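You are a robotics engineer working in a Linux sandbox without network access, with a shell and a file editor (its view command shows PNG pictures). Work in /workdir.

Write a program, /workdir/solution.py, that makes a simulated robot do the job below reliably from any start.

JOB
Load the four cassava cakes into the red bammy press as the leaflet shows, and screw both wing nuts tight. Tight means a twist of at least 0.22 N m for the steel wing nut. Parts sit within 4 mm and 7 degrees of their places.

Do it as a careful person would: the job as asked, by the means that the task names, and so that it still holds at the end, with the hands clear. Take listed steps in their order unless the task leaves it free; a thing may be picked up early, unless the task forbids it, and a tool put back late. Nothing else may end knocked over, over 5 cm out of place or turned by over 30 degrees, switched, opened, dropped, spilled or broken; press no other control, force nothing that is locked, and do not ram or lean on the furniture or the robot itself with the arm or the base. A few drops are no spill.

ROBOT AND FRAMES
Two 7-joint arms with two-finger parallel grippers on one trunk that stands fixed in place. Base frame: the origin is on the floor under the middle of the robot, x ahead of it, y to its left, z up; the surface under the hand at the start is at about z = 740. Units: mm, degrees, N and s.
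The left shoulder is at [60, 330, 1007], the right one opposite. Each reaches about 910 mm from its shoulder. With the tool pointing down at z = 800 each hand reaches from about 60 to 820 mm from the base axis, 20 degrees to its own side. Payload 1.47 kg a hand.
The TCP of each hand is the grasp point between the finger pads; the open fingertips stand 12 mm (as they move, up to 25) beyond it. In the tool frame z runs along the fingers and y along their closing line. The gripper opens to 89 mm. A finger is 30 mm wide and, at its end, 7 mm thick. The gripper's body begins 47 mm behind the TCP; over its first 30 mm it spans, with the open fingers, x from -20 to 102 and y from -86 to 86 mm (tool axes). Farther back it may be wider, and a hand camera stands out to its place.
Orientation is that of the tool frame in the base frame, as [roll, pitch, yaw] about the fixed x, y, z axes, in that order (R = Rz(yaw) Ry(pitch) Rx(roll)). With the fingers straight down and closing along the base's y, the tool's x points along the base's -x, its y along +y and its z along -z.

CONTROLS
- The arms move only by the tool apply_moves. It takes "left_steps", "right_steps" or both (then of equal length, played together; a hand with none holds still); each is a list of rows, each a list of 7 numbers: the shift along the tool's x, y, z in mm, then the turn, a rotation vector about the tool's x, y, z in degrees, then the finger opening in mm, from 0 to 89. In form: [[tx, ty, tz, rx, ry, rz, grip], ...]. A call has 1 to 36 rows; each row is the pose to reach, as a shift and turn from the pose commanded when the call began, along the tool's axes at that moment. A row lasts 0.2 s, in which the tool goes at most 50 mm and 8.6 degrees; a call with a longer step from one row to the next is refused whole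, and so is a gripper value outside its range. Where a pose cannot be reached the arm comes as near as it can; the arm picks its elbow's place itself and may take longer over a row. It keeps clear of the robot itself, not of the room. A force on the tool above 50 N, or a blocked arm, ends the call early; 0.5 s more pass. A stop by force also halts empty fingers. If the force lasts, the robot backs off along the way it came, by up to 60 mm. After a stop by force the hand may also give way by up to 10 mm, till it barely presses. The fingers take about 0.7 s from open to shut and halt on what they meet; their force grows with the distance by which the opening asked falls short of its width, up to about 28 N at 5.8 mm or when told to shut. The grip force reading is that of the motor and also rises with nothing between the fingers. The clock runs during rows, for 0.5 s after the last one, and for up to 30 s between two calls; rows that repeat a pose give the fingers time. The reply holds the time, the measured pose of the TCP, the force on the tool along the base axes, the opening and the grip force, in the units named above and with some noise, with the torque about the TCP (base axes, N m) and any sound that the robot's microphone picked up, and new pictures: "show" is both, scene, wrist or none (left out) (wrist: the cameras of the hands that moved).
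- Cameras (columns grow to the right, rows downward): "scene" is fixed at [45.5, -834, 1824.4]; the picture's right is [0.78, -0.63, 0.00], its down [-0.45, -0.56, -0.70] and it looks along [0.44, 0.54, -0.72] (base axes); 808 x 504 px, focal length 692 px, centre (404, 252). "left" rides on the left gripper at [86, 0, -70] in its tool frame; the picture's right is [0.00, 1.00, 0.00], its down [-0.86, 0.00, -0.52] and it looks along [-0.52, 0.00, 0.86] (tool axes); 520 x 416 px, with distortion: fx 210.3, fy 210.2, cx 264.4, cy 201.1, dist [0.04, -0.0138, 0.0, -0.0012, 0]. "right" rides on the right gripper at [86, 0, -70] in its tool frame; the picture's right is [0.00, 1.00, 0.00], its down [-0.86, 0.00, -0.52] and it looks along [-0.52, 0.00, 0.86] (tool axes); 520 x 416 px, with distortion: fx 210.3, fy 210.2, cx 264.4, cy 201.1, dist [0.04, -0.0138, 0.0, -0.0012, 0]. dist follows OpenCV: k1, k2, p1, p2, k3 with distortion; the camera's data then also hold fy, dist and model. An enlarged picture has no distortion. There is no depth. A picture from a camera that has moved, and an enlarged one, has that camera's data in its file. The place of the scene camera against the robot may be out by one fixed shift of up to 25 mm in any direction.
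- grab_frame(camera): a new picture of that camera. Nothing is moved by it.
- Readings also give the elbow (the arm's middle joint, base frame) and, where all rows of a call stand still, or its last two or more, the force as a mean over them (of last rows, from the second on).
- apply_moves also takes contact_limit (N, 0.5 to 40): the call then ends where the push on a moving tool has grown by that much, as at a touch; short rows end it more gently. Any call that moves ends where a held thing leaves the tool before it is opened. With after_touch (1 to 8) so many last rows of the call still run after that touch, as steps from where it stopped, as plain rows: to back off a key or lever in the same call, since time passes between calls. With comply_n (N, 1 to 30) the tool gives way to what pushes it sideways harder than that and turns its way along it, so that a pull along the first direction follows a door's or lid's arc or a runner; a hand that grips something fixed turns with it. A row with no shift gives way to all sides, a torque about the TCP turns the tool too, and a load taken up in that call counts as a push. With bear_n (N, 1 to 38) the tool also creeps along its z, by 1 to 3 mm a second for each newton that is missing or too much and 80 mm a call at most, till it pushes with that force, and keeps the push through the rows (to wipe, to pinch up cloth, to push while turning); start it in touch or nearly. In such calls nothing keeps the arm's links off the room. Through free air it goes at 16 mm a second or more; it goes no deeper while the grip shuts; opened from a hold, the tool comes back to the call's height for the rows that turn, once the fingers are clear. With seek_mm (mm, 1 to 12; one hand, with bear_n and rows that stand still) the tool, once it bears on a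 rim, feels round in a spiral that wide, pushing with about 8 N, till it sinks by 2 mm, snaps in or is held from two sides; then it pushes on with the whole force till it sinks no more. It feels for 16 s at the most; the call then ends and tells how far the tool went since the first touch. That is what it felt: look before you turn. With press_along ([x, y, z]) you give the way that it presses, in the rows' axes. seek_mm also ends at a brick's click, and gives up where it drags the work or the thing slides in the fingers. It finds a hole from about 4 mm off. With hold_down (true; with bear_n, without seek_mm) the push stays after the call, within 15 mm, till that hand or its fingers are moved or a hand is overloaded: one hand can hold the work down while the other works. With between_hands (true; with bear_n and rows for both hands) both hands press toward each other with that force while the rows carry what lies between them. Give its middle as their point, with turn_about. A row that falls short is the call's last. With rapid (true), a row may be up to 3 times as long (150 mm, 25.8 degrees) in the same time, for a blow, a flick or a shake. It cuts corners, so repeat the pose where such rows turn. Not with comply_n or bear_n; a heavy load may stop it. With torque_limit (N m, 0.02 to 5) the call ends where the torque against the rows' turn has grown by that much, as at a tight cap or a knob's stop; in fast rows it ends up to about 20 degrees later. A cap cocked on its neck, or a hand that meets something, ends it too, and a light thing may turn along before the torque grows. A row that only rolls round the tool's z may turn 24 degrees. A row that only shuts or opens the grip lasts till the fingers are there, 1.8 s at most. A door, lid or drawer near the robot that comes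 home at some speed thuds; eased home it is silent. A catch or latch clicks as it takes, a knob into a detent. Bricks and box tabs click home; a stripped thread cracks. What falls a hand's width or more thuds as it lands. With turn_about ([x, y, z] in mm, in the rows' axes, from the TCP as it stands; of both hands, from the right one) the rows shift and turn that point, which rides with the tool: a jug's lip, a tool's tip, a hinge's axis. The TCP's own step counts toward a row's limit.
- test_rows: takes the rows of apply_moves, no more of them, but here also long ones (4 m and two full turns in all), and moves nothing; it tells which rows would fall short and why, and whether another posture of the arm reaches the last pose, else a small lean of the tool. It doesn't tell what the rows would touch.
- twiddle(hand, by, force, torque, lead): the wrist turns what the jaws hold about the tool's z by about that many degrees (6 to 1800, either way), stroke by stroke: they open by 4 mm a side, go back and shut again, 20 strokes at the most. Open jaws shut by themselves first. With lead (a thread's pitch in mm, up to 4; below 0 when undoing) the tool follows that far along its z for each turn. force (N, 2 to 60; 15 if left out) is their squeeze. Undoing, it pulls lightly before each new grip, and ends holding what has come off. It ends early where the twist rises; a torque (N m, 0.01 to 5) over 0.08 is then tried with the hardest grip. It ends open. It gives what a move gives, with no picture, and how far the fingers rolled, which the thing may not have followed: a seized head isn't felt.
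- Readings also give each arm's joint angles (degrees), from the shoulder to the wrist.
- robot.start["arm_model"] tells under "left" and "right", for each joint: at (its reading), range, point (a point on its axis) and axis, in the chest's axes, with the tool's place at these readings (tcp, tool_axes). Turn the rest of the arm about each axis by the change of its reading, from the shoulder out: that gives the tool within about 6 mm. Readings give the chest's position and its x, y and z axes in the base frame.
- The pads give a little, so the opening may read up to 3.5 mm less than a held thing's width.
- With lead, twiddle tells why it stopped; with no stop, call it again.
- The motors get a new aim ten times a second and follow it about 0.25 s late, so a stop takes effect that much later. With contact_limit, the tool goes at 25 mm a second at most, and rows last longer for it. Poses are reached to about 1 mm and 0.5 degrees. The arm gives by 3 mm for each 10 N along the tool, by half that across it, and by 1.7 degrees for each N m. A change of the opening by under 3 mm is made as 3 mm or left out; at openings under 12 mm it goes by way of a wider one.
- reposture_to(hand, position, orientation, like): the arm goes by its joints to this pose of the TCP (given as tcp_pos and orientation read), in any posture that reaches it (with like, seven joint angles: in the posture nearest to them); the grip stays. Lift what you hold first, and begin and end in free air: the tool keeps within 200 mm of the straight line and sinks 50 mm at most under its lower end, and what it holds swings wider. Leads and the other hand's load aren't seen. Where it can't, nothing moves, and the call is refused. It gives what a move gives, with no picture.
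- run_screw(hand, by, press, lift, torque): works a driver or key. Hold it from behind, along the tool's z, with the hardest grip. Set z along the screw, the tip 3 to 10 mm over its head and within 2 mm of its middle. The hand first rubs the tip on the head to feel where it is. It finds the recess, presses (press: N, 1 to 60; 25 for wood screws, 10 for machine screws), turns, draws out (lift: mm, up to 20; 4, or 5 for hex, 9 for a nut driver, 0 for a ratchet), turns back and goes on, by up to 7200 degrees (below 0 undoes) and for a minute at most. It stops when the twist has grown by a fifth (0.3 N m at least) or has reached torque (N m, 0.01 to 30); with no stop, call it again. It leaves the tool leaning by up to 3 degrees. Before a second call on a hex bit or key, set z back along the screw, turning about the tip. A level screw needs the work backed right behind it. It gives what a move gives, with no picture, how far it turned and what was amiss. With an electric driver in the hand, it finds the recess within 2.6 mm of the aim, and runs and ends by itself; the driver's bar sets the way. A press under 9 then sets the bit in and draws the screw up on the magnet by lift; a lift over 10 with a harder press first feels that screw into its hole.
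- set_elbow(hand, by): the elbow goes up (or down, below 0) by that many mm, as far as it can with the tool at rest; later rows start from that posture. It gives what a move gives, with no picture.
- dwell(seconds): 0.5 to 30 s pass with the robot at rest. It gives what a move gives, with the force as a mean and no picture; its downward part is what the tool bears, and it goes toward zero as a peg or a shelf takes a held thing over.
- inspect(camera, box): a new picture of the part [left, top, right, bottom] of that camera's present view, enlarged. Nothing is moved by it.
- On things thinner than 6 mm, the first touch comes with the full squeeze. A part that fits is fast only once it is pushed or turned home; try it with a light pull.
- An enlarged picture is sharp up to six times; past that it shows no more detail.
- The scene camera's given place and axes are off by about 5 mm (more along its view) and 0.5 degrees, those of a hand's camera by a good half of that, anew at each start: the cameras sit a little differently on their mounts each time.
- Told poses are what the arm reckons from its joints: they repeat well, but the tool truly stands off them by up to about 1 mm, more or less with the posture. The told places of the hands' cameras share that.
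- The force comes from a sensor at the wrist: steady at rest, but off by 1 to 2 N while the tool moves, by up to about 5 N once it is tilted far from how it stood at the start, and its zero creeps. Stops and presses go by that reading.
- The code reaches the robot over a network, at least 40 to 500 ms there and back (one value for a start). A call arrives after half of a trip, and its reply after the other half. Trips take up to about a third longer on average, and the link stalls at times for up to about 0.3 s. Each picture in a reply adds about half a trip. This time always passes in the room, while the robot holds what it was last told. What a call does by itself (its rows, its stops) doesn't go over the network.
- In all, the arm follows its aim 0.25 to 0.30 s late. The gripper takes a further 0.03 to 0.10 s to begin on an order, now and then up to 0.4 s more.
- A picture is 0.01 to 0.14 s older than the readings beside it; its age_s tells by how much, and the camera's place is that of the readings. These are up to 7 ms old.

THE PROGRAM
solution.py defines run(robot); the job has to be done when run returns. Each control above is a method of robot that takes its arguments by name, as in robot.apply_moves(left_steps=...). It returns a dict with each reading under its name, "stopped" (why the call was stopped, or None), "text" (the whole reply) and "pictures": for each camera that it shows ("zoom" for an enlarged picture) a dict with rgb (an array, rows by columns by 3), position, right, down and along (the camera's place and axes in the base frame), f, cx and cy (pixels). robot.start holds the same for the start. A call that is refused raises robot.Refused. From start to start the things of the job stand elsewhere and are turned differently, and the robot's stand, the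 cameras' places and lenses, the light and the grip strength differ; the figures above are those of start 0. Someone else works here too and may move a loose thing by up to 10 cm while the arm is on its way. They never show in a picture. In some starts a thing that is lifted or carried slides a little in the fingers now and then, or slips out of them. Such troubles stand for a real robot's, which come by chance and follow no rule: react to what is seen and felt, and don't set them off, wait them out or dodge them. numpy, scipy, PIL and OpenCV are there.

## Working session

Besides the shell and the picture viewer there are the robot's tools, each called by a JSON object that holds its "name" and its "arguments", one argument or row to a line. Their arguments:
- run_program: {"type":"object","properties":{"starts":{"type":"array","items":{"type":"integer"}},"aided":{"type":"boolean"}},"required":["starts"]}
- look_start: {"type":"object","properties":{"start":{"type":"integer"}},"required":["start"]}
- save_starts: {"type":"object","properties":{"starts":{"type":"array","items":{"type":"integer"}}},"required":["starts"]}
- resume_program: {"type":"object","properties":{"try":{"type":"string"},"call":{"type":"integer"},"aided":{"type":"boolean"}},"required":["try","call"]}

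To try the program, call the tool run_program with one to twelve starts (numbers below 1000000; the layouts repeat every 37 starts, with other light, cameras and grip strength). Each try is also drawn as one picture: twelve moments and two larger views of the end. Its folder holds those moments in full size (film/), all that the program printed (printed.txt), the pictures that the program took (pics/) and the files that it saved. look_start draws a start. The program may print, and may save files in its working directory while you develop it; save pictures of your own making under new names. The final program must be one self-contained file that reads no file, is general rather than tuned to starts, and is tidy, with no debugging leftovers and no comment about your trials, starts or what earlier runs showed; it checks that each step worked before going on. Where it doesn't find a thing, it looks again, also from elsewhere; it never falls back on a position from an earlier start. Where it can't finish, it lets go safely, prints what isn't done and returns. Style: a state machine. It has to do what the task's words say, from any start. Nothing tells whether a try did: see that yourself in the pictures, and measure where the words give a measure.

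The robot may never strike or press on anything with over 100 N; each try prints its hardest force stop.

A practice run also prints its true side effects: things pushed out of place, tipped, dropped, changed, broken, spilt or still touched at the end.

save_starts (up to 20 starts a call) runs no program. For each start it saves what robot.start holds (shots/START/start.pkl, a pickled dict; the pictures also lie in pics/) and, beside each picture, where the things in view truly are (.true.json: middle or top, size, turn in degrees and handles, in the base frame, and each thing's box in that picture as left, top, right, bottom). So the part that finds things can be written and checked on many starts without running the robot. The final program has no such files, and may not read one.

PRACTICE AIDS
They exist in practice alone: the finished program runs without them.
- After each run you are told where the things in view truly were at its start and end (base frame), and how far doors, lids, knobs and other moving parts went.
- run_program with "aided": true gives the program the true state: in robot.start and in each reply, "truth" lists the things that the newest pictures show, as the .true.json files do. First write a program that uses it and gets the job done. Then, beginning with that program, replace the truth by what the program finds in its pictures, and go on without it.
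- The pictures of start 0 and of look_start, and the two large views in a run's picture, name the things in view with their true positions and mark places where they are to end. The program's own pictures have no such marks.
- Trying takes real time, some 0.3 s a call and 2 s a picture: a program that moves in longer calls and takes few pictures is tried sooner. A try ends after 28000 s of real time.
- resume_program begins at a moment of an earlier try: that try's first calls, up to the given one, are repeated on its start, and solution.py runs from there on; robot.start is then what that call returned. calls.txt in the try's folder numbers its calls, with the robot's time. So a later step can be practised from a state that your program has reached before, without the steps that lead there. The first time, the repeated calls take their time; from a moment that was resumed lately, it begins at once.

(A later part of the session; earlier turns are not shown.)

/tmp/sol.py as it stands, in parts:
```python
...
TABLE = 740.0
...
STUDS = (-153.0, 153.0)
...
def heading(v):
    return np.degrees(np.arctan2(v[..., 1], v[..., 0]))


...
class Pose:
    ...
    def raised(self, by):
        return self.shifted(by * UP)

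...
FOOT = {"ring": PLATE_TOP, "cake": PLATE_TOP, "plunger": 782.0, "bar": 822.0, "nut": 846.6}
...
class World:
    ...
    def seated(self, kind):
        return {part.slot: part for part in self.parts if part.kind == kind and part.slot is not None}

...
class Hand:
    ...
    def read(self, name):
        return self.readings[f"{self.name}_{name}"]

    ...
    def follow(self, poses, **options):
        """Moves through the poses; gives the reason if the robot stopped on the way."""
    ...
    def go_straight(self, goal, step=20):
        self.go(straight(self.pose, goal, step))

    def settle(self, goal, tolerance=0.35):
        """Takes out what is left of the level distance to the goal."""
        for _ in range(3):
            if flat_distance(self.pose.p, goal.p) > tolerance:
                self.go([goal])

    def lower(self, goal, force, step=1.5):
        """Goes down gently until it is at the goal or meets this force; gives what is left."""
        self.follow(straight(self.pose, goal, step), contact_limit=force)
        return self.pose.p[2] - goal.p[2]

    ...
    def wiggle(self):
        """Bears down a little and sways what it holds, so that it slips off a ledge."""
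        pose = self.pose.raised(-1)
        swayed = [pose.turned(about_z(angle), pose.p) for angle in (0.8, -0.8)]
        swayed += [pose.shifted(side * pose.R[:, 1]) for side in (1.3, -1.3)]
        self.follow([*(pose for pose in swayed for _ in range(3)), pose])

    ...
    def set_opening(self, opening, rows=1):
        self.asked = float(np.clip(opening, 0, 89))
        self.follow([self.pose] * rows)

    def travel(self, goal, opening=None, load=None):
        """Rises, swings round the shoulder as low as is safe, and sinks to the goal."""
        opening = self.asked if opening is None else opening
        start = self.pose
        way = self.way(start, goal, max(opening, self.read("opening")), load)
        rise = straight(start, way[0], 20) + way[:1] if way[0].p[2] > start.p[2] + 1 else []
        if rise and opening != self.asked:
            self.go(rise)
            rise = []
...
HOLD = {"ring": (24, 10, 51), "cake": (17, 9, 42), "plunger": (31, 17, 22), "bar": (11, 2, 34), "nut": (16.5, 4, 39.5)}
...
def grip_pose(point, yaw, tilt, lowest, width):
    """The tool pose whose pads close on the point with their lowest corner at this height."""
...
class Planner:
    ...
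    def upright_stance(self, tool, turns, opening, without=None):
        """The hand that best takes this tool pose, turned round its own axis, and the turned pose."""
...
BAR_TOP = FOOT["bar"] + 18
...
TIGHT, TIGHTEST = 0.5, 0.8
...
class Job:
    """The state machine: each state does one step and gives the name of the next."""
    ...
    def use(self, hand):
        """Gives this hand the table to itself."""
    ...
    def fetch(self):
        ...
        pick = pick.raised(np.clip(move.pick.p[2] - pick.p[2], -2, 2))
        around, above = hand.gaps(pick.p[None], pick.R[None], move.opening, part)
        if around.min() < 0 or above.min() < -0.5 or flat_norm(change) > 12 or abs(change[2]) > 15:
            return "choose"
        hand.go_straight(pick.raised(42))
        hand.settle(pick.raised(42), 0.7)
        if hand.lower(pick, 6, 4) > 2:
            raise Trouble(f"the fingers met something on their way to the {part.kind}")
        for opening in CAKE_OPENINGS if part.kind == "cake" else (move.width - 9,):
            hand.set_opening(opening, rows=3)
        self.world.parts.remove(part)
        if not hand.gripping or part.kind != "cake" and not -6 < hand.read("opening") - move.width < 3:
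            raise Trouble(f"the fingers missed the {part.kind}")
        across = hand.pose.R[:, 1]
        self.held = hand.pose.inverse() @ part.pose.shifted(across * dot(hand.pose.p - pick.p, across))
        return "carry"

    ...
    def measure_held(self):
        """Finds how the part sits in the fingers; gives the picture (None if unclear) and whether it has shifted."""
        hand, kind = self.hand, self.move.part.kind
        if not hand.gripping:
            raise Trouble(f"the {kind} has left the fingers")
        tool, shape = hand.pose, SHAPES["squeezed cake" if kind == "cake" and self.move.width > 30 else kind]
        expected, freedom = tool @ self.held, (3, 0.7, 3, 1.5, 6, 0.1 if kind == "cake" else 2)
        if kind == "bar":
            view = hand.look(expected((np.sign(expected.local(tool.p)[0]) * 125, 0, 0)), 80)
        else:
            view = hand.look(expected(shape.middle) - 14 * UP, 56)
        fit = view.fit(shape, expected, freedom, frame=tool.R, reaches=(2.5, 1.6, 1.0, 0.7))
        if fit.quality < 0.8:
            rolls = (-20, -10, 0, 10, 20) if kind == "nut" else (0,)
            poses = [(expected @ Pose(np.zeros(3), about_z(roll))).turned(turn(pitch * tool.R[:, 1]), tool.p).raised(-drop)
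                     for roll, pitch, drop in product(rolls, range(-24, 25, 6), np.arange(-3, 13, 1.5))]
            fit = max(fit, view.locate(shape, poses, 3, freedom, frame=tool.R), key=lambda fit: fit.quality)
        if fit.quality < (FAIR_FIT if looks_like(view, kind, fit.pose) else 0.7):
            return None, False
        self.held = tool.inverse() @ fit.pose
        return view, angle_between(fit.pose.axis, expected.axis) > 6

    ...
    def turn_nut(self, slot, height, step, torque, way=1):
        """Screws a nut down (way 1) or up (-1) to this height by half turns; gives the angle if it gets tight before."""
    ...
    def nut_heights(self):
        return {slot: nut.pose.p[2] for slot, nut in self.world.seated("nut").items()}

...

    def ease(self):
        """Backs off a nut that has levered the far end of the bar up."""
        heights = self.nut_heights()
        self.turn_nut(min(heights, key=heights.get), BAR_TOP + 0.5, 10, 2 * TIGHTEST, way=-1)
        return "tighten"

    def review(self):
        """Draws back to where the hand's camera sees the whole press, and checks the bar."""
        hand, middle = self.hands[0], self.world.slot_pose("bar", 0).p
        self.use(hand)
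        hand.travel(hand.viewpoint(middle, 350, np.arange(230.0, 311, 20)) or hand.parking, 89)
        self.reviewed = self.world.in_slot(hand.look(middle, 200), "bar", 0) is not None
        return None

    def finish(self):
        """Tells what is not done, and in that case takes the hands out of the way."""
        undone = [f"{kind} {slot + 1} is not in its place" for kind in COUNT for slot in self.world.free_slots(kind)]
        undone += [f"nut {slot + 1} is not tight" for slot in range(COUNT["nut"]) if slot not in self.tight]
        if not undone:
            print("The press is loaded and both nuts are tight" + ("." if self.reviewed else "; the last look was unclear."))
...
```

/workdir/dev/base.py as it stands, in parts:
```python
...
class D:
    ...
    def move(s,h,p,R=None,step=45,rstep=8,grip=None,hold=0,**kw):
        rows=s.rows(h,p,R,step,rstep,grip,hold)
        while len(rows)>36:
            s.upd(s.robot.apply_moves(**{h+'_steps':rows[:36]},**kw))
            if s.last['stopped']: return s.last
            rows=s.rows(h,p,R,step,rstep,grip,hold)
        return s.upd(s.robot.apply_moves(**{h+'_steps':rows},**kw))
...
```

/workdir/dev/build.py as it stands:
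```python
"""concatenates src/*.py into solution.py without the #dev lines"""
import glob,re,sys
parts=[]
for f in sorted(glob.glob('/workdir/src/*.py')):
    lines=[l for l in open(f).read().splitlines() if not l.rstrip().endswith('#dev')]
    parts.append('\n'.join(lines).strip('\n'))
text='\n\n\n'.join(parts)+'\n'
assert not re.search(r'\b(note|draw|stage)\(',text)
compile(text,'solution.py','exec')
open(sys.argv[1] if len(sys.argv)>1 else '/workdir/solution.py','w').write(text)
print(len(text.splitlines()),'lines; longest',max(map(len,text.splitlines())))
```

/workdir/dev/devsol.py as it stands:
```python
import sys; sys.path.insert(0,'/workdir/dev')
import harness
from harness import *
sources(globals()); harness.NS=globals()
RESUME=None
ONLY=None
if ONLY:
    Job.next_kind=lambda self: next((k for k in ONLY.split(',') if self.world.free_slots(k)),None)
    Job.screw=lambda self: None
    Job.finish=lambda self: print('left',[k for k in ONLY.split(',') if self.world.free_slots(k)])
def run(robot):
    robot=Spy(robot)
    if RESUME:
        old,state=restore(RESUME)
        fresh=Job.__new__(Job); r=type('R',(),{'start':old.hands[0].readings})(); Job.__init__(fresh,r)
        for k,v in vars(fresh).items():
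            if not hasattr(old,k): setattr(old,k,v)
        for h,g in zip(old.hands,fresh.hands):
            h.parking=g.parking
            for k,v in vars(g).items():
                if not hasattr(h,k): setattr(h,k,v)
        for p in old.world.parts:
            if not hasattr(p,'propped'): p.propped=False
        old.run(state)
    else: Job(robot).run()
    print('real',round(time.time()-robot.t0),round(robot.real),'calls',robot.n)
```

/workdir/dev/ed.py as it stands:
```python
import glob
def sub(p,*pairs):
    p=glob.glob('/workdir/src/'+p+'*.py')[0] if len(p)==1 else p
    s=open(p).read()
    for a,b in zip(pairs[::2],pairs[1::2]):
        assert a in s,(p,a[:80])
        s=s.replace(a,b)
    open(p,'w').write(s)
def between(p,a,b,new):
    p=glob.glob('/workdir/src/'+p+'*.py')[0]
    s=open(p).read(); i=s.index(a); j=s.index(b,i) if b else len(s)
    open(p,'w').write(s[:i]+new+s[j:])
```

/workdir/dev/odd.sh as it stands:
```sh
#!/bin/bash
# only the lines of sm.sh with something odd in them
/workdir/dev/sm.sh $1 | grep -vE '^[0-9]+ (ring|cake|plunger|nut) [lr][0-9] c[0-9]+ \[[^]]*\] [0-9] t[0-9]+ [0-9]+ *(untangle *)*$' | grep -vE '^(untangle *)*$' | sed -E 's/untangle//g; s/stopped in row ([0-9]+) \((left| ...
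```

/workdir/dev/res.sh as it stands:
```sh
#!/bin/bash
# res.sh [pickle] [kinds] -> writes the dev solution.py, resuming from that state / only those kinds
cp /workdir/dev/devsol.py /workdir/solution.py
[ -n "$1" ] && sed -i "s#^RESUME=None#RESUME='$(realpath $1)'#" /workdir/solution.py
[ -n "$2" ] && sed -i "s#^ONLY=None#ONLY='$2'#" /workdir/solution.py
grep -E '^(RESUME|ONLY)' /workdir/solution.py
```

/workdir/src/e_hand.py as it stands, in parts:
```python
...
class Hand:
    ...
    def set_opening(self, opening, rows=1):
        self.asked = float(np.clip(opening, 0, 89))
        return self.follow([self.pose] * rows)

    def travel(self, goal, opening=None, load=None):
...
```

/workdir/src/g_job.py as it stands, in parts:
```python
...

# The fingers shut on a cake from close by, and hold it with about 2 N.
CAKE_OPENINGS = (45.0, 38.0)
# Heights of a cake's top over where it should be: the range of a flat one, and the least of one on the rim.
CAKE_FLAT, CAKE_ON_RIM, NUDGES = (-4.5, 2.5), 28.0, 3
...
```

```bash
cd /workdir; cat > /tmp/e3.py <<'P'
import sys; sys.path.insert(0,'/workdir/dev')
from ed import *
sub('g','''# The fingers shut on a cake from close by, and hold it with about 2 N.
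CAKE_OPENINGS = (45.0, 38.0)
''','',
'''        for opening in CAKE_OPENINGS if part.kind == "cake" else (move.width - 9,):
            if hand.set_opening(opening, rows=3) or opening == CAKE_OPENINGS[-1]:
                hand.set_opening(opening, rows=3)
''','''        if part.kind == "cake":
            hand.pinch(move.width)
        else:
            hand.set_opening(move.width - 9, rows=3)
''','SHAPES["squeezed cake" if kind == "cake" and self.move.width > 30 else kind]','SHAPES["squeezed cake" if kind == "cake" else kind]')
sub('e','''        return self.follow([self.pose] * rows)
''','''        self.follow([self.pose] * rows)

    def pinch(self, width):
        """Shuts on something soft from close by, with about 2 N, and gives it time to settle."""
        for squeeze in (4.0, 5.5):
            for opening in (width + 3, width - squeeze, width - squeeze):
                self.set_opening(opening, rows=3)
            if self.read("gripper_force") > 0.9:
                return
''')
between('g','    def ease(self):','    def review(self):','''    def ease(self):
        """Slackens both nuts, and sways the end of the bar that hangs on its stud until it drops."""
        heights, press = self.nut_heights(), self.world.press
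        for slot in sorted(heights, key=heights.get):
            self.turn_nut(slot, max(heights[slot] + 0.5, BAR_TOP + 2.5), 10, 2 * TIGHTEST, way=-1)
        height, _, width = HOLD["bar"]
        point = press((np.sign(STUDS[max(heights, key=heights.get)]) * 66, 0, FOOT["bar"] + height + 2 - TABLE))
        tool = grip_pose(point, heading(press.R[:, 0]), 0, FOOT["bar"] + 4, width)
        hand, tool = self.planner.upright_stance(tool, np.array([0.0, 180.0]), width + 14, self.world.seated("bar")[0])
        self.use(hand)
        hand.travel(tool.raised(50), width + 14)
        if hand.lower(tool, 5, 3) < 2:
            hand.set_opening(width - 9, rows=3)
            hand.wiggle()
            hand.set_opening(width + 14)
        hand.go_straight(tool.raised(50), 12)
        return "tighten"

''')
P
python /tmp/e3.py; python dev/build.py /tmp/sol.py; dev/res.sh; cat >> solution.py <<'P'
_run=run
def run(robot):
    k=int(abs(robot.start['right_tcp_pos'][0])*10)%3; print('hook',k)
    if k!=1:
        def screw(self):
            order=sorted(set(self.world.seated("nut")) - self.run_down, reverse=self.hand.side > 0)
            for slot,h in zip(order,(-1.8,4.5)):
                self.turn_nut(slot, BAR_TOP + h, 22.5, 0.7 * TIGHT); self.run_down.add(slot)
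            if order: self.tight={order[0]}; self.turn_nut(order[0],BAR_TOP-3,5,0.5)
            return "tighten"
        Job.screw=screw
    _run(robot)
P
```

```text
1985 lines; longest 133
RESUME=None
ONLY=None
```

{"name": "run_program", "arguments": {
  "starts": [129,152,79,148,85,186,187,188,190,192,195,204],
  "aided": true
}}

```text
start 129: the program ran to its end; ended at 1195 s after 563 calls; force stops 0; side effects: none; picture: runs/034_start129/film.png
truly, at the start (base frame, mm): press ring middle [466.0, 146.0, 758.0], turned 145.0 degrees; cassava cake middle [531.0, -504.0, 755.0], turned -72.0 degrees; wooden plunger middle [634.0, 148.0, 760.0], turned 153.0 degrees; press ring middle [585.0, 25.0, 758.0], turned -99.0 degrees; cassava cake middle [555.0, -581.0, 755.0], turned -72.0 degrees; wooden plunger middle [700.0, -94.0, 760.0], turned -70.0 degrees; press ring middle [733.0, 14.0, 758.0], turned -43.0 degrees; cassava cake middle [607.0, -480.0, 755.0], turned -72.0 degrees; wooden plunger middle [669.0, -182.0, 760.0], turned -86.0 degrees; press ring middle [762.0, 111.0, 758.0], turned 3.0 degrees; cassava cake middle [631.0, -556.0, 755.0], turned -72.0 degrees; wooden plunger middle [689.0, -341.0, 760.0], turned -78.0 degrees; press bar middle [406.0, -250.0, 749.0], turned -87.0 degrees; steel wing nut middle [489.0, -67.0, 749.0], turned -31.0 degrees; steel wing nut middle [734.0, -418.0, 751.0], turned -61.0 degrees
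truly, at the end (base frame, mm): press ring middle [593.0, -113.0, 778.0], turned 115.0 degrees; cassava cake middle [596.0, -312.0, 771.0], turned -56.0 degrees; wooden plunger middle [593.0, -114.0, 802.0], turned 133.0 degrees; press ring middle [442.0, -147.0, 758.0], turned -92.0 degrees; wooden plunger middle [595.0, -244.0, 802.0], turned -80.0 degrees; press ring middle [595.0, -245.0, 778.0], turned -92.0 degrees; wooden plunger middle [593.0, -178.0, 802.0], turned -85.0 degrees; press ring middle [593.0, -179.0, 778.0], turned -18.0 degrees; wooden plunger middle [599.0, -312.0, 802.0], turned -78.0 degrees; press bar middle [594.0, -212.0, 831.0], turned -90.0 degrees; steel wing nut middle [593.0, -59.0, 851.0], turned -110.0 degrees; steel wing nut middle [593.0, -365.0, 851.0], turned -60.0 degrees; leaflet middle [892.0, -206.0, 873.0], turned -91.0 degrees
hook 0
Step 'carry' did not work out: stopped in row 15 (right hand): the held thing left the tool; the commanded pose is now the measured one
The press is loaded and both nuts are tight.
real 1170 1086 calls 563

start 152: the program ran to its end; ended at 1444 s after 613 calls; force stops 0; side effects: none; picture: runs/034_start152/film.png
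truly, at the start (base frame, mm): press ring middle [674.0, 148.0, 758.0], turned -150.0 degrees; cassava cake middle [614.0, -441.0, 755.0], turned -106.0 degrees; wooden plunger middle [703.0, -32.0, 760.0], turned -105.0 degrees; press ring middle [597.0, 107.0, 758.0], turned 2.0 degrees; cassava cake middle [592.0, -518.0, 755.0], turned -106.0 degrees; wooden plunger middle [791.0, 86.0, 760.0], turned -172.0 degrees; press ring middle [756.0, 187.0, 758.0], turned 34.0 degrees; cassava cake middle [691.0, -463.0, 755.0], turned -106.0 degrees; wooden plunger middle [535.0, -327.0, 760.0], turned 44.0 degrees; press ring middle [658.0, 42.0, 758.0], turned -111.0 degrees; cassava cake middle [669.0, -540.0, 755.0], turned -106.0 degrees; wooden plunger middle [439.0, -351.0, 760.0], turned 64.0 degrees; press bar middle [482.0, -95.0, 749.0], turned -88.0 degrees; steel wing nut middle [540.0, 183.0, 749.0], turned -160.0 degrees; steel wing nut middle [752.0, -376.0, 751.0], turned -67.0 degrees
truly, at the end (base frame, mm): press ring middle [627.0, -78.0, 778.0], turned -179.0 degrees; wooden plunger middle [629.0, -210.0, 802.0], turned -114.0 degrees; press ring middle [629.0, -276.0, 778.0], turned -38.0 degrees; wooden plunger middle [629.0, -145.0, 802.0], turned 168.0 degrees; press ring middle [628.0, -145.0, 778.0], turned 4.0 degrees; wooden plunger middle [627.0, -78.0, 802.0], turned 62.0 degrees; press ring middle [629.0, -209.0, 778.0], turned -132.0 degrees; wooden plunger middle [630.0, -275.0, 802.0], turned 74.0 degrees; press bar middle [629.0, -176.0, 831.0], turned -90.0 degrees; steel wing nut middle [628.0, -24.0, 851.0], turned -94.0 degrees; steel wing nut middle [628.0, -330.0, 851.0], turned -9.0 degrees; leaflet middle [927.0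, -177.0, 873.0], turned -90.0 degrees; blue enamel tray middle [641.0, -491.0, 746.0], turned -106.0 degrees
hook 0
Step 'set_in' did not work out: the cake has left the fingers
The press is loaded and both nuts are tight.
real 1276 1182 calls 613

start 79: the program ran to its end; ended at 1344 s after 584 calls; force stops 0; side effects: none; picture: runs/034_start79/film.png
truly, at the start (base frame, mm): press ring middle [676.0, 221.0, 758.0], turned -105.0 degrees; cassava cake middle [627.0, -384.0, 755.0], turned -116.0 degrees; wooden plunger middle [627.0, 286.0, 760.0], turned -138.0 degrees; press ring middle [651.0, 88.0, 758.0], turned 52.0 degrees; cassava cake middle [593.0, -456.0, 755.0], turned -116.0 degrees; wooden plunger middle [775.0, 67.0, 760.0], turned -129.0 degrees; press ring middle [725.0, 125.0, 758.0], turned 136.0 degrees; cassava cake middle [700.0, -419.0, 755.0], turned -116.0 degrees; wooden plunger middle [759.0, -19.0, 760.0], turned -80.0 degrees; press ring middle [455.0, 233.0, 758.0], turned -39.0 degrees; cassava cake middle [665.0, -491.0, 755.0], turned -116.0 degrees; wooden plunger middle [735.0, -276.0, 760.0], turned -98.0 degrees; press bar middle [531.0, -95.0, 749.0], turned -88.0 degrees; steel wing nut middle [616.0, 165.0, 749.0], turned 62.0 degrees; steel wing nut middle [767.0, -342.0, 751.0], turned -91.0 degrees
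truly, at the end (base frame, mm): press ring middle [664.0, -43.0, 778.0], turned -125.0 degrees; cassava cake middle [663.0, -44.0, 771.0], turned -91.0 degrees; wooden plunger middle [663.0, -42.0, 802.0], turned -167.0 degrees; press ring middle [665.0, -174.0, 778.0], turned 42.0 degrees; wooden plunger middle [663.0, -108.0, 802.0], turned -148.0 degrees; press ring middle [663.0, -108.0, 778.0], turned 118.0 degrees; cassava cake middle [664.0, -109.0, 771.0], turned -85.0 degrees; wooden plunger middle [664.0, -242.0, 802.0], turned -109.0 degrees; press ring middle [664.0, -241.0, 778.0], turned -88.0 degrees; wooden plunger middle [666.0, -174.0, 802.0], turned -88.0 degrees; press bar middle [663.0, -141.0, 831.0], turned -90.0 degrees; steel wing nut middle [664.0, 12.0, 851.0], turned -127.0 degrees; steel wing nut middle [664.0, -294.0, 851.0], turned -33.0 degrees; leaflet middle [962.0, -141.0, 873.0], turned -90.0 degrees
hook 0
The press is loaded and both nuts are tight.
real 1240 1153 calls 584

start 148: the program ran to its end; ended at 1227 s after 560 calls; force stops 0; side effects: none; picture: runs/034_start148/film.png
truly, at the start (base frame, mm): press ring middle [602.0, 244.0, 758.0], turned 135.0 degrees; cassava cake middle [616.0, -384.0, 755.0], turned -90.0 degrees; wooden plunger middle [659.0, 132.0, 760.0], turned -44.0 degrees; press ring middle [437.0, 197.0, 758.0], turned -73.0 degrees; cassava cake middle [616.0, -464.0, 755.0], turned -90.0 degrees; wooden plunger middle [722.0, -33.0, 760.0], turned -78.0 degrees; press ring middle [707.0, 251.0, 758.0], turned 71.0 degrees; cassava cake middle [696.0, -384.0, 755.0], turned -90.0 degrees; wooden plunger middle [711.0, -121.0, 760.0], turned -113.0 degrees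; press ring middle [498.0, 281.0, 758.0], turned -44.0 degrees; cassava cake middle [696.0, -464.0, 755.0], turned -90.0 degrees; wooden plunger middle [673.0, -193.0, 760.0], turned -79.0 degrees; press bar middle [467.0, -141.0, 749.0], turned -91.0 degrees; steel wing nut middle [728.0, 122.0, 751.0], turned -105.0 degrees; steel wing nut middle [708.0, -256.0, 751.0], turned -90.0 degrees
truly, at the end (base frame, mm): press ring middle [593.0, 28.0, 778.0], turned 116.0 degrees; cassava cake middle [594.0, 28.0, 771.0], turned -55.0 degrees; wooden plunger middle [595.0, -104.0, 802.0], turned -44.0 degrees; press ring middle [594.0, -169.0, 778.0], turned -122.0 degrees; cassava cake middle [594.0, -170.0, 771.0], turned -49.0 degrees; wooden plunger middle [593.0, -36.0, 802.0], turned -75.0 degrees; press ring middle [594.0, -104.0, 778.0], turned 46.0 degrees; cassava cake middle [595.0, -104.0, 771.0], turned -63.0 degrees; wooden plunger middle [593.0, 29.0, 802.0], turned -104.0 degrees; press ring middle [593.0, -37.0, 778.0], turned -74.0 degrees; wooden plunger middle [593.0, -169.0, 802.0], turned -62.0 degrees; press bar middle [594.0, -70.0, 831.0], turned -90.0 degrees; steel wing nut middle [593.0, 82.0, 851.0], turned -171.0 degrees; steel wing nut middle [593.0, -224.0, 851.0], turned -4.0 degrees; leaflet middle [892.0, -71.0, 873.0], turned -90.0 degrees
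hook 2
The press is loaded and both nuts are tight.
real 1183 1074 calls 560

start 85: the program ran to its end; ended at 1262 s after 573 calls; force stops 0; side effects: none; picture: runs/034_start85/film.png
truly, at the start (base frame, mm): press ring middle [431.0, 262.0, 758.0], turned 8.0 degrees; cassava cake middle [558.0, -381.0, 755.0], turned -114.0 degrees; wooden plunger middle [799.0, 136.0, 760.0], turned 165.0 degrees; press ring middle [591.0, 166.0, 758.0], turned 109.0 degrees; cassava cake middle [526.0, -454.0, 755.0], turned -114.0 degrees; wooden plunger middle [685.0, -72.0, 760.0], turned -90.0 degrees; press ring middle [372.0, 52.0, 758.0], turned -40.0 degrees; cassava cake middle [631.0, -413.0, 755.0], turned -114.0 degrees; wooden plunger middle [681.0, -204.0, 760.0], turned -52.0 degrees; press ring middle [707.0, 74.0, 758.0], turned -95.0 degrees; cassava cake middle [599.0, -486.0, 755.0], turned -114.0 degrees; wooden plunger middle [663.0, -262.0, 760.0], turned -70.0 degrees; press bar middle [388.0, -177.0, 749.0], turned -59.0 degrees; steel wing nut middle [514.0, -105.0, 749.0], turned -6.0 degrees; steel wing nut middle [740.0, -351.0, 751.0], turned -80.0 degrees
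truly, at the end (base frame, mm): 
hook 2
Step 'carry' did not work out: stopped in row 8 (left hand): the held thing left the tool; the commanded pose is now the measured one
The press is loaded and both nuts are tight.
real 1180 1088 calls 573

start 186: the program ran to its end; ended at 1204 s after 569 calls; force stops 0; side effects: none; picture: runs/034_start186/film.png
truly, at the start (base frame, mm): press ring middle [460.0, 217.0, 758.0], turned 165.0 degrees; cassava cake middle [597.0, -437.0, 755.0], turned -111.0 degrees; wooden plunger middle [801.0, 112.0, 760.0], turned 154.0 degrees; press ring middle [640.0, 84.0, 758.0], turned -92.0 degrees; cassava cake middle [568.0, -512.0, 755.0], turned -111.0 degrees; wooden plunger middle [546.0, 30.0, 760.0], turned -106.0 degrees; press ring middle [723.0, 225.0, 758.0], turned -168.0 degrees; cassava cake middle [671.0, -466.0, 755.0], turned -111.0 degrees; wooden plunger middle [746.0, -169.0, 760.0], turned -75.0 degrees; press ring middle [538.0, 150.0, 758.0], turned 148.0 degrees; cassava cake middle [643.0, -540.0, 755.0], turned -111.0 degrees; wooden plunger middle [786.0, -303.0, 760.0], turned -119.0 degrees; press bar middle [487.0, -240.0, 749.0], turned 83.0 degrees; steel wing nut middle [750.0, 64.0, 749.0], turned -83.0 degrees; steel wing nut middle [725.0, -348.0, 751.0], turned -85.0 degrees
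truly, at the end (base frame, mm): press ring middle [664.0, -241.0, 778.0], turned 125.0 degrees; wooden plunger middle [664.0, -110.0, 802.0], turned 133.0 degrees; press ring middle [664.0, -43.0, 778.0], turned -101.0 degrees; wooden plunger middle [664.0, -44.0, 802.0], turned -116.0 degrees; press ring middle [664.0, -109.0, 778.0], turned 161.0 degrees; wooden plunger middle [664.0, -175.0, 802.0], turned -75.0 degrees; press ring middle [664.0, -174.0, 778.0], turned 117.0 degrees; wooden plunger middle [663.0, -240.0, 802.0], turned -119.0 degrees; press bar middle [663.0, -142.0, 831.0], turned 90.0 degrees; steel wing nut middle [664.0, 12.0, 851.0], turned 134.0 degrees; steel wing nut middle [664.0, -294.0, 852.0], turned 49.0 degrees; leaflet middle [949.0, -127.0, 873.0], turned -87.0 degrees
hook 2
The press is loaded and both nuts are tight.
real 1166 1069 calls 569

start 187: the program ran to its end; ended at 1077 s after 451 calls; force stops 0; side effects: none; picture: runs/034_start187/film.png
truly, at the start (base frame, mm): press ring middle [418.0, 190.0, 758.0], turned -44.0 degrees; cassava cake middle [559.0, -435.0, 755.0], turned -118.0 degrees; wooden plunger middle [686.0, 30.0, 760.0], turned -91.0 degrees; press ring middle [502.0, 79.0, 758.0], turned -72.0 degrees; cassava cake middle [522.0, -506.0, 755.0], turned -118.0 degrees; wooden plunger middle [744.0, 118.0, 760.0], turned -21.0 degrees; press ring middle [573.0, 273.0, 758.0], turned -170.0 degrees; cassava cake middle [630.0, -473.0, 755.0], turned -118.0 degrees; wooden plunger middle [740.0, -115.0, 760.0], turned -59.0 degrees; press ring middle [681.0, 169.0, 758.0], turned 145.0 degrees; cassava cake middle [593.0, -543.0, 755.0], turned -118.0 degrees; wooden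 plunger middle [709.0, -286.0, 760.0], turned -95.0 degrees; press bar middle [429.0, -227.0, 749.0], turned 86.0 degrees; steel wing nut middle [759.0, 192.0, 749.0], turned -41.0 degrees; steel wing nut middle [674.0, -346.0, 751.0], turned -72.0 degrees
truly, at the end (base frame, mm): press ring middle [594.0, -174.0, 778.0], turned -84.0 degrees; cassava cake middle [595.0, -174.0, 771.0], turned -90.0 degrees; wooden plunger middle [591.0, -43.0, 802.0], turned -103.0 degrees; press ring middle [594.0, -241.0, 778.0], turned -100.0 degrees; wooden plunger middle [591.0, -109.0, 802.0], turned -42.0 degrees; press ring middle [592.0, -109.0, 778.0], turned 160.0 degrees; cassava cake middle [591.0, -110.0, 771.0], turned -75.0 degrees; wooden plunger middle [595.0, -241.0, 802.0], turned -68.0 degrees; press ring middle [592.0, -44.0, 778.0], turned 123.0 degrees; wooden plunger middle [595.0, -173.0, 802.0], turned -85.0 degrees; press bar middle [592.0, -142.0, 831.0], turned 90.0 degrees; steel wing nut middle [593.0, 12.0, 851.0], turned 175.0 degrees; steel wing nut middle [593.0, -294.0, 852.0], turned 157.0 degrees; leaflet middle [892.0, -141.0, 873.0], turned -90.0 degrees
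hook 1
Step 'carry' did not work out: stopped in row 16 (right hand): the held thing left the tool; the commanded pose is now the measured one
The press is loaded and both nuts are tight.
real 982 893 calls 451

start 188: the program ran to its end; ended at 1206 s after 575 calls; force stops 0; side effects: none; picture: runs/034_start188/film.png
truly, at the start (base frame, mm): press ring middle [480.0, 267.0, 758.0], turned 132.0 degrees; cassava cake middle [550.0, -336.0, 755.0], turned -84.0 degrees; wooden plunger middle [676.0, 87.0, 760.0], turned -75.0 degrees; press ring middle [563.0, 172.0, 758.0], turned -3.0 degrees; cassava cake middle [558.0, -416.0, 755.0], turned -84.0 degrees; wooden plunger middle [723.0, -27.0, 760.0], turned -61.0 degrees; press ring middle [605.0, 254.0, 758.0], turned 123.0 degrees; cassava cake middle [630.0, -328.0, 755.0], turned -84.0 degrees; wooden plunger middle [675.0, -95.0, 760.0], turned -78.0 degrees; press ring middle [764.0, 204.0, 758.0], turned -33.0 degrees; cassava cake middle [638.0, -408.0, 755.0], turned -84.0 degrees; wooden plunger middle [679.0, -198.0, 760.0], turned -78.0 degrees; press bar middle [473.0, 5.0, 749.0], turned -72.0 degrees; steel wing nut middle [826.0, 305.0, 749.0], turned -84.0 degrees; steel wing nut middle [737.0, -274.0, 751.0], turned -75.0 degrees; blue enamel tray middle [594.0, -372.0, 746.0], turned -84.0 degrees
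truly, at the end (base frame, mm): press ring middle [593.0, 29.0, 778.0], turned 112.0 degrees; cassava cake middle [594.0, -37.0, 771.0], turned -57.0 degrees; wooden plunger middle [594.0, -103.0, 802.0], turned -95.0 degrees; press ring middle [593.0, -38.0, 778.0], turned -23.0 degrees; wooden plunger middle [594.0, 29.0, 802.0], turned -51.0 degrees; press ring middle [593.0, -103.0, 778.0], turned 94.0 degrees; cassava cake middle [593.0, -171.0, 771.0], turned -61.0 degrees; wooden plunger middle [593.0, -37.0, 802.0], turned -68.0 degrees; press ring middle [592.0, -170.0, 778.0], turned -63.0 degrees; wooden plunger middle [592.0, -170.0, 802.0], turned -78.0 degrees; press bar middle [594.0, -71.0, 831.0], turned -90.0 degrees; steel wing nut middle [593.0, 82.0, 852.0], turned -14.0 degrees; steel wing nut middle [593.0, -224.0, 851.0], turned -41.0 degrees; leaflet middle [892.0, -71.0, 873.0], turned -90.0 degrees; blue enamel tray middle [594.0, -372.0, 746.0], turned -84.0 degrees
hook 0
Step 'carry' did not work out: stopped in row 6 (left hand): the held thing left the tool; the commanded pose is now the measured one
The press is loaded and both nuts are tight.
real 1097 1008 calls 575

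start 190: the program ran to its end; ended at 966 s after 453 calls; force stops 0; side effects: none; picture: runs/034_start190/film.png
truly, at the start (base frame, mm): press ring middle [676.0, 221.0, 758.0], turned -105.0 degrees; cassava cake middle [627.0, -384.0, 755.0], turned -116.0 degrees; wooden plunger middle [627.0, 286.0, 760.0], turned -138.0 degrees; press ring middle [651.0, 88.0, 758.0], turned 52.0 degrees; cassava cake middle [593.0, -456.0, 755.0], turned -116.0 degrees; wooden plunger middle [775.0, 67.0, 760.0], turned -129.0 degrees; press ring middle [725.0, 125.0, 758.0], turned 136.0 degrees; cassava cake middle [700.0, -419.0, 755.0], turned -116.0 degrees; wooden plunger middle [759.0, -19.0, 760.0], turned -80.0 degrees; press ring middle [455.0, 233.0, 758.0], turned -39.0 degrees; cassava cake middle [665.0, -491.0, 755.0], turned -116.0 degrees; wooden plunger middle [735.0, -276.0, 760.0], turned -98.0 degrees; press bar middle [531.0, -95.0, 749.0], turned -88.0 degrees; steel wing nut middle [616.0, 165.0, 749.0], turned 62.0 degrees; steel wing nut middle [767.0, -342.0, 751.0], turned -91.0 degrees
truly, at the end (base frame, mm): press ring middle [665.0, -43.0, 778.0], turned -123.0 degrees; cassava cake middle [666.0, -43.0, 771.0], turned -85.0 degrees; wooden plunger middle [665.0, -43.0, 802.0], turned -166.0 degrees; press ring middle [664.0, -174.0, 778.0], turned 31.0 degrees; wooden plunger middle [664.0, -109.0, 802.0], turned -147.0 degrees; press ring middle [664.0, -109.0, 778.0], turned 116.0 degrees; cassava cake middle [666.0, -109.0, 771.0], turned -86.0 degrees; wooden plunger middle [663.0, -240.0, 802.0], turned -107.0 degrees; press ring middle [664.0, -240.0, 778.0], turned -12.0 degrees; wooden plunger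 middle [665.0, -174.0, 802.0], turned -88.0 degrees; press bar middle [663.0, -141.0, 831.0], turned -90.0 degrees; steel wing nut middle [664.0, 12.0, 851.0], turned -62.0 degrees; steel wing nut middle [664.0, -294.0, 851.0], turned 12.0 degrees; leaflet middle [962.0, -141.0, 873.0], turned -90.0 degrees
hook 1
The press is loaded and both nuts are tight.
real 878 769 calls 453

start 192: the program ran to its end; ended at 1148 s after 567 calls; force stops 0; side effects: none; picture: runs/034_start192/film.png
truly, at the start (base frame, mm): press ring middle [644.0, 114.0, 758.0], turned -171.0 degrees; cassava cake middle [472.0, -537.0, 755.0], turned -77.0 degrees; wooden plunger middle [669.0, -101.0, 760.0], turned -88.0 degrees; press ring middle [733.0, 9.0, 758.0], turned 136.0 degrees; cassava cake middle [490.0, -615.0, 755.0], turned -77.0 degrees; wooden plunger middle [727.0, -157.0, 760.0], turned -93.0 degrees; press ring middle [577.0, 54.0, 758.0], turned 103.0 degrees; cassava cake middle [550.0, -520.0, 755.0], turned -77.0 degrees; wooden plunger middle [685.0, -231.0, 760.0], turned -64.0 degrees; press ring middle [506.0, -15.0, 758.0], turned 161.0 degrees; cassava cake middle [568.0, -598.0, 755.0], turned -77.0 degrees; wooden plunger middle [709.0, -366.0, 760.0], turned -88.0 degrees; press bar middle [385.0, -256.0, 749.0], turned 95.0 degrees; steel wing nut middle [510.0, 136.0, 749.0], turned 161.0 degrees; steel wing nut middle [704.0, -451.0, 751.0], turned -69.0 degrees
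truly, at the end (base frame, mm): press ring middle [593.0, -113.0, 778.0], turned 169.0 degrees; wooden plunger middle [591.0, -245.0, 802.0], turned -99.0 degrees; press ring middle [592.0, -179.0, 778.0], turned 101.0 degrees; wooden plunger middle [592.0, -310.0, 802.0], turned -102.0 degrees; press ring middle [592.0, -245.0, 778.0], turned 75.0 degrees; cassava cake middle [594.0, -245.0, 771.0], turned -50.0 degrees; wooden plunger middle [593.0, -113.0, 802.0], turned -53.0 degrees; press ring middle [592.0, -310.0, 778.0], turned 131.0 degrees; wooden plunger middle [592.0, -179.0, 802.0], turned -68.0 degrees; press bar middle [592.0, -211.0, 831.0], turned 90.0 degrees; steel wing nut middle [593.0, -365.0, 851.0], turned -179.0 degrees; steel wing nut middle [593.0, -59.0, 851.0], turned -103.0 degrees; leaflet middle [892.0, -212.0, 873.0], turned -90.0 degrees
hook 2
Step 'fetch' did not work out: the fingers missed the ring
The press is loaded and both nuts are tight.
real 1107 1029 calls 567

start 195: the program ran to its end; ended at 1269 s after 633 calls; force stops 0; side effects: none; picture: runs/034_start195/film.png
truly, at the start (base frame, mm): press ring middle [574.0, -19.0, 758.0], turned 105.0 degrees; cassava cake middle [551.0, -499.0, 755.0], turned -90.0 degrees; wooden plunger middle [735.0, -90.0, 760.0], turned -85.0 degrees; press ring middle [540.0, 117.0, 758.0], turned 165.0 degrees; cassava cake middle [551.0, -579.0, 755.0], turned -90.0 degrees; wooden plunger middle [781.0, -161.0, 760.0], turned -115.0 degrees; press ring middle [749.0, 190.0, 758.0], turned -51.0 degrees; cassava cake middle [631.0, -500.0, 755.0], turned -90.0 degrees; wooden plunger middle [754.0, -237.0, 760.0], turned -81.0 degrees; press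 ring middle [791.0, 18.0, 758.0], turned -78.0 degrees; cassava cake middle [631.0, -580.0, 755.0], turned -90.0 degrees; wooden plunger middle [769.0, -324.0, 760.0], turned -90.0 degrees; press bar middle [484.0, -138.0, 749.0], turned -57.0 degrees; steel wing nut middle [628.0, 148.0, 749.0], turned 72.0 degrees; steel wing nut middle [778.0, -399.0, 751.0], turned -123.0 degrees; blue enamel tray middle [591.0, -540.0, 746.0], turned -90.0 degrees
truly, at the end (base frame, mm): press ring middle [664.0, -244.0, 778.0], turned 85.0 degrees; wooden plunger middle [665.0, -114.0, 802.0], turned -74.0 degrees; press ring middle [664.0, -310.0, 778.0], turned 125.0 degrees; wooden plunger middle [663.0, -178.0, 802.0], turned -115.0 degrees; press ring middle [665.0, -113.0, 778.0], turned -82.0 degrees; wooden plunger middle [663.0, -244.0, 802.0], turned -81.0 degrees; press ring middle [663.0, -179.0, 778.0], turned -158.0 degrees; wooden plunger middle [664.0, -309.0, 802.0], turned -91.0 degrees; press bar middle [663.0, -211.0, 831.0], turned -90.0 degrees; steel wing nut middle [664.0, -59.0, 851.0], turned -119.0 degrees; steel wing nut middle [664.0, -365.0, 851.0], turned 0.0 degrees; leaflet middle [962.0, -212.0, 873.0], turned -90.0 degrees
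hook 2
Step 'carry' did not work out: stopped in row 14 (right hand): the held thing left the tool; the commanded pose is now the measured one
Step 'carry' did not work out: stopped in row 5 (right hand): the held thing left the tool; the commanded pose is now the measured one
The press is loaded and both nuts are tight.
real 1180 1080 calls 633

start 204: the program ran to its end; ended at 1354 s after 546 calls; force stops 0; side effects: none; picture: runs/034_start204/film.png
truly, at the start (base frame, mm): press ring middle [469.0, 89.0, 758.0], turned 125.0 degrees; cassava cake middle [604.0, -401.0, 755.0], turned -58.0 degrees; wooden plunger middle [726.0, 69.0, 760.0], turned -142.0 degrees; press ring middle [432.0, 170.0, 758.0], turned 104.0 degrees; cassava cake middle [647.0, -469.0, 755.0], turned -58.0 degrees; wooden plunger middle [727.0, -47.0, 760.0], turned -113.0 degrees; press ring middle [664.0, 232.0, 758.0], turned 172.0 degrees; cassava cake middle [672.0, -358.0, 755.0], turned -58.0 degrees; wooden plunger middle [756.0, -127.0, 760.0], turned -85.0 degrees; press ring middle [602.0, 121.0, 758.0], turned -101.0 degrees; cassava cake middle [714.0, -426.0, 755.0], turned -58.0 degrees; wooden plunger middle [435.0, -326.0, 760.0], turned -106.0 degrees; press bar middle [528.0, -106.0, 749.0], turned -90.0 degrees; steel wing nut middle [762.0, 174.0, 749.0], turned -82.0 degrees; steel wing nut middle [723.0, -251.0, 749.0], turned 140.0 degrees
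truly, at the end (base frame, mm): press ring middle [628.0, -139.0, 778.0], turned 94.0 degrees; cassava cake middle [630.0, -206.0, 771.0], turned -39.0 degrees; wooden plunger middle [629.0, -8.0, 802.0], turned -152.0 degrees; press ring middle [629.0, -205.0, 778.0], turned 7.0 degrees; cassava cake middle [630.0, -73.0, 771.0], turned -26.0 degrees; wooden plunger middle [629.0, -74.0, 802.0], turned -113.0 degrees; press ring middle [628.0, -8.0, 778.0], turned 156.0 degrees; cassava cake middle [627.0, -139.0, 771.0], turned -25.0 degrees; wooden plunger middle [629.0, -139.0, 802.0], turned -85.0 degrees; press ring middle [629.0, -73.0, 778.0], turned -111.0 degrees; cassava cake middle [627.0, -8.0, 771.0], turned -20.0 degrees; wooden plunger middle [630.0, -204.0, 802.0], turned -96.0 degrees; press bar middle [629.0, -105.0, 831.0], turned -90.0 degrees; steel wing nut middle [628.0, 47.0, 851.0], turned -116.0 degrees; steel wing nut middle [628.0, -259.0, 851.0], turned -150.0 degrees; leaflet middle [927.0, -106.0, 873.0], turned -90.0 degrees
hook 1
Step 'carry' did not work out: stopped in row 16 (right hand): the held thing left the tool; the commanded pose is now the measured one
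Step 'screw' did not work out: the fingers missed the nut
Step 'screw' did not work out: the nut is not on its stud
The press is loaded and both nuts are tight.
real 1173 1059 calls 546
```

```bash
cd /workdir; dev/odd.sh 034_start129 | cut -c1-330; grep -nE "in slot ring|# move ring|TROUBLE" runs/034_start129/log.txt | cut -c1-170
```

```text
== /workdir/runs/034_start129
36 missing [] 
36 ring r2 c13 [586 23 758 ] 0 t0 0 @43 TROUBLE LEFT r15; SEARCH@45 slot@47:ring1,0.27 slot@47:ring2,0.29 slot@47:ring3,0.36 
47 missing [] 
75 ring l2 c21 [762 110 758 ] 0 t20 20 lowered:@86[0.7, -0.3, 7.0] sought:@87[-1.3, 1.4, 0.1] 
126 cake r0 c16 [531 -504 755 ] 0 t0 0 tgt@136:0.24,[0.9, 3.0, 0.3] tgt@142:0.44,[0.6, 4.4, 0.7] 
142 cake r1 c16 [631 -556 755 ] 0 t0 0 slot@158:cake1,0.49 NUDGE@158 @161 nudged: height -0.5; 
193 plunger r0 c20 [688 -342 760 ] 0 t5 5 tgt@200:0.37,[4.0, -2.6, -0.1] tgt@205:0.48,[3.8, -2.7, 0.1] 
218 bar r0 c20 [405 -250 749 ] 0 t0 0 @222 stud 1.0 32 [-0.25 -0.45 0. ]; @223 stud 0.98 42 [-0.76 -3.76 0. ]; @235 wiggled: off [ 0.15 0.18 -1.31]; 
254 nut lN c37 [489 -68 749] 91 t10 58 held@265:0.88,[-1, 0, 0],21.4 @267 set down: left 0.1; 
270 nut l1 c34 [419 -91 751 ] 0 t0 0 turn@341:2188/2183F turn@359:278/272F turn@372:338/787T turn@385:291/2393T turn@394:24/339T turn@431:1343/1337F turn@444:123/118F turn@485:1211/1206F turn@519:1099/1094F turn@537:414/413F turn@549:184/310T turn@559:26/894T REVIEW@561
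42:[36] # move ring right 2 13 [586.52  23.78 758.  ] 0 tilt 0 0
53:[43] # TROUBLE stopped in row 15 (right hand): the held thing left the tool; the commanded pose is now the measured one
60:[47] # in slot ring 0 0.81 21 [ 2.72 -0.97  0.43] lean 0.2
61:[47] # in slot ring 1 0.27 126 [ 4.67  0.88 -0.16] lean 0.6
62:[47] # in slot ring 2 0.29 178 [-1.16 -0.64  0.32] lean 0.6
63:[47] # in slot ring 3 0.36 124 [ 3.52 -2.92 -0.24] lean 0.4
66:[47] # move ring right 3 13 [467.27 144.23 758.  ] 0 tilt 0 0
91:[62] # in slot ring 3 0.91 208 [-0.4  -0.64  0.29] lean 0.1
93:[62] # move ring right 1 19 [733.11  13.84 758.  ] 0 tilt 20 20
116:[75] # in slot ring 1 0.89 200 [-0.03 -0.41  0.11] lean 0.2
118:[75] # move ring left 2 21 [762.53 110.51 758.  ] 0 tilt 20 20
145:[90] # in slot ring 2 0.9 202 [-1.29  1.06  0.07] lean 0.2
```

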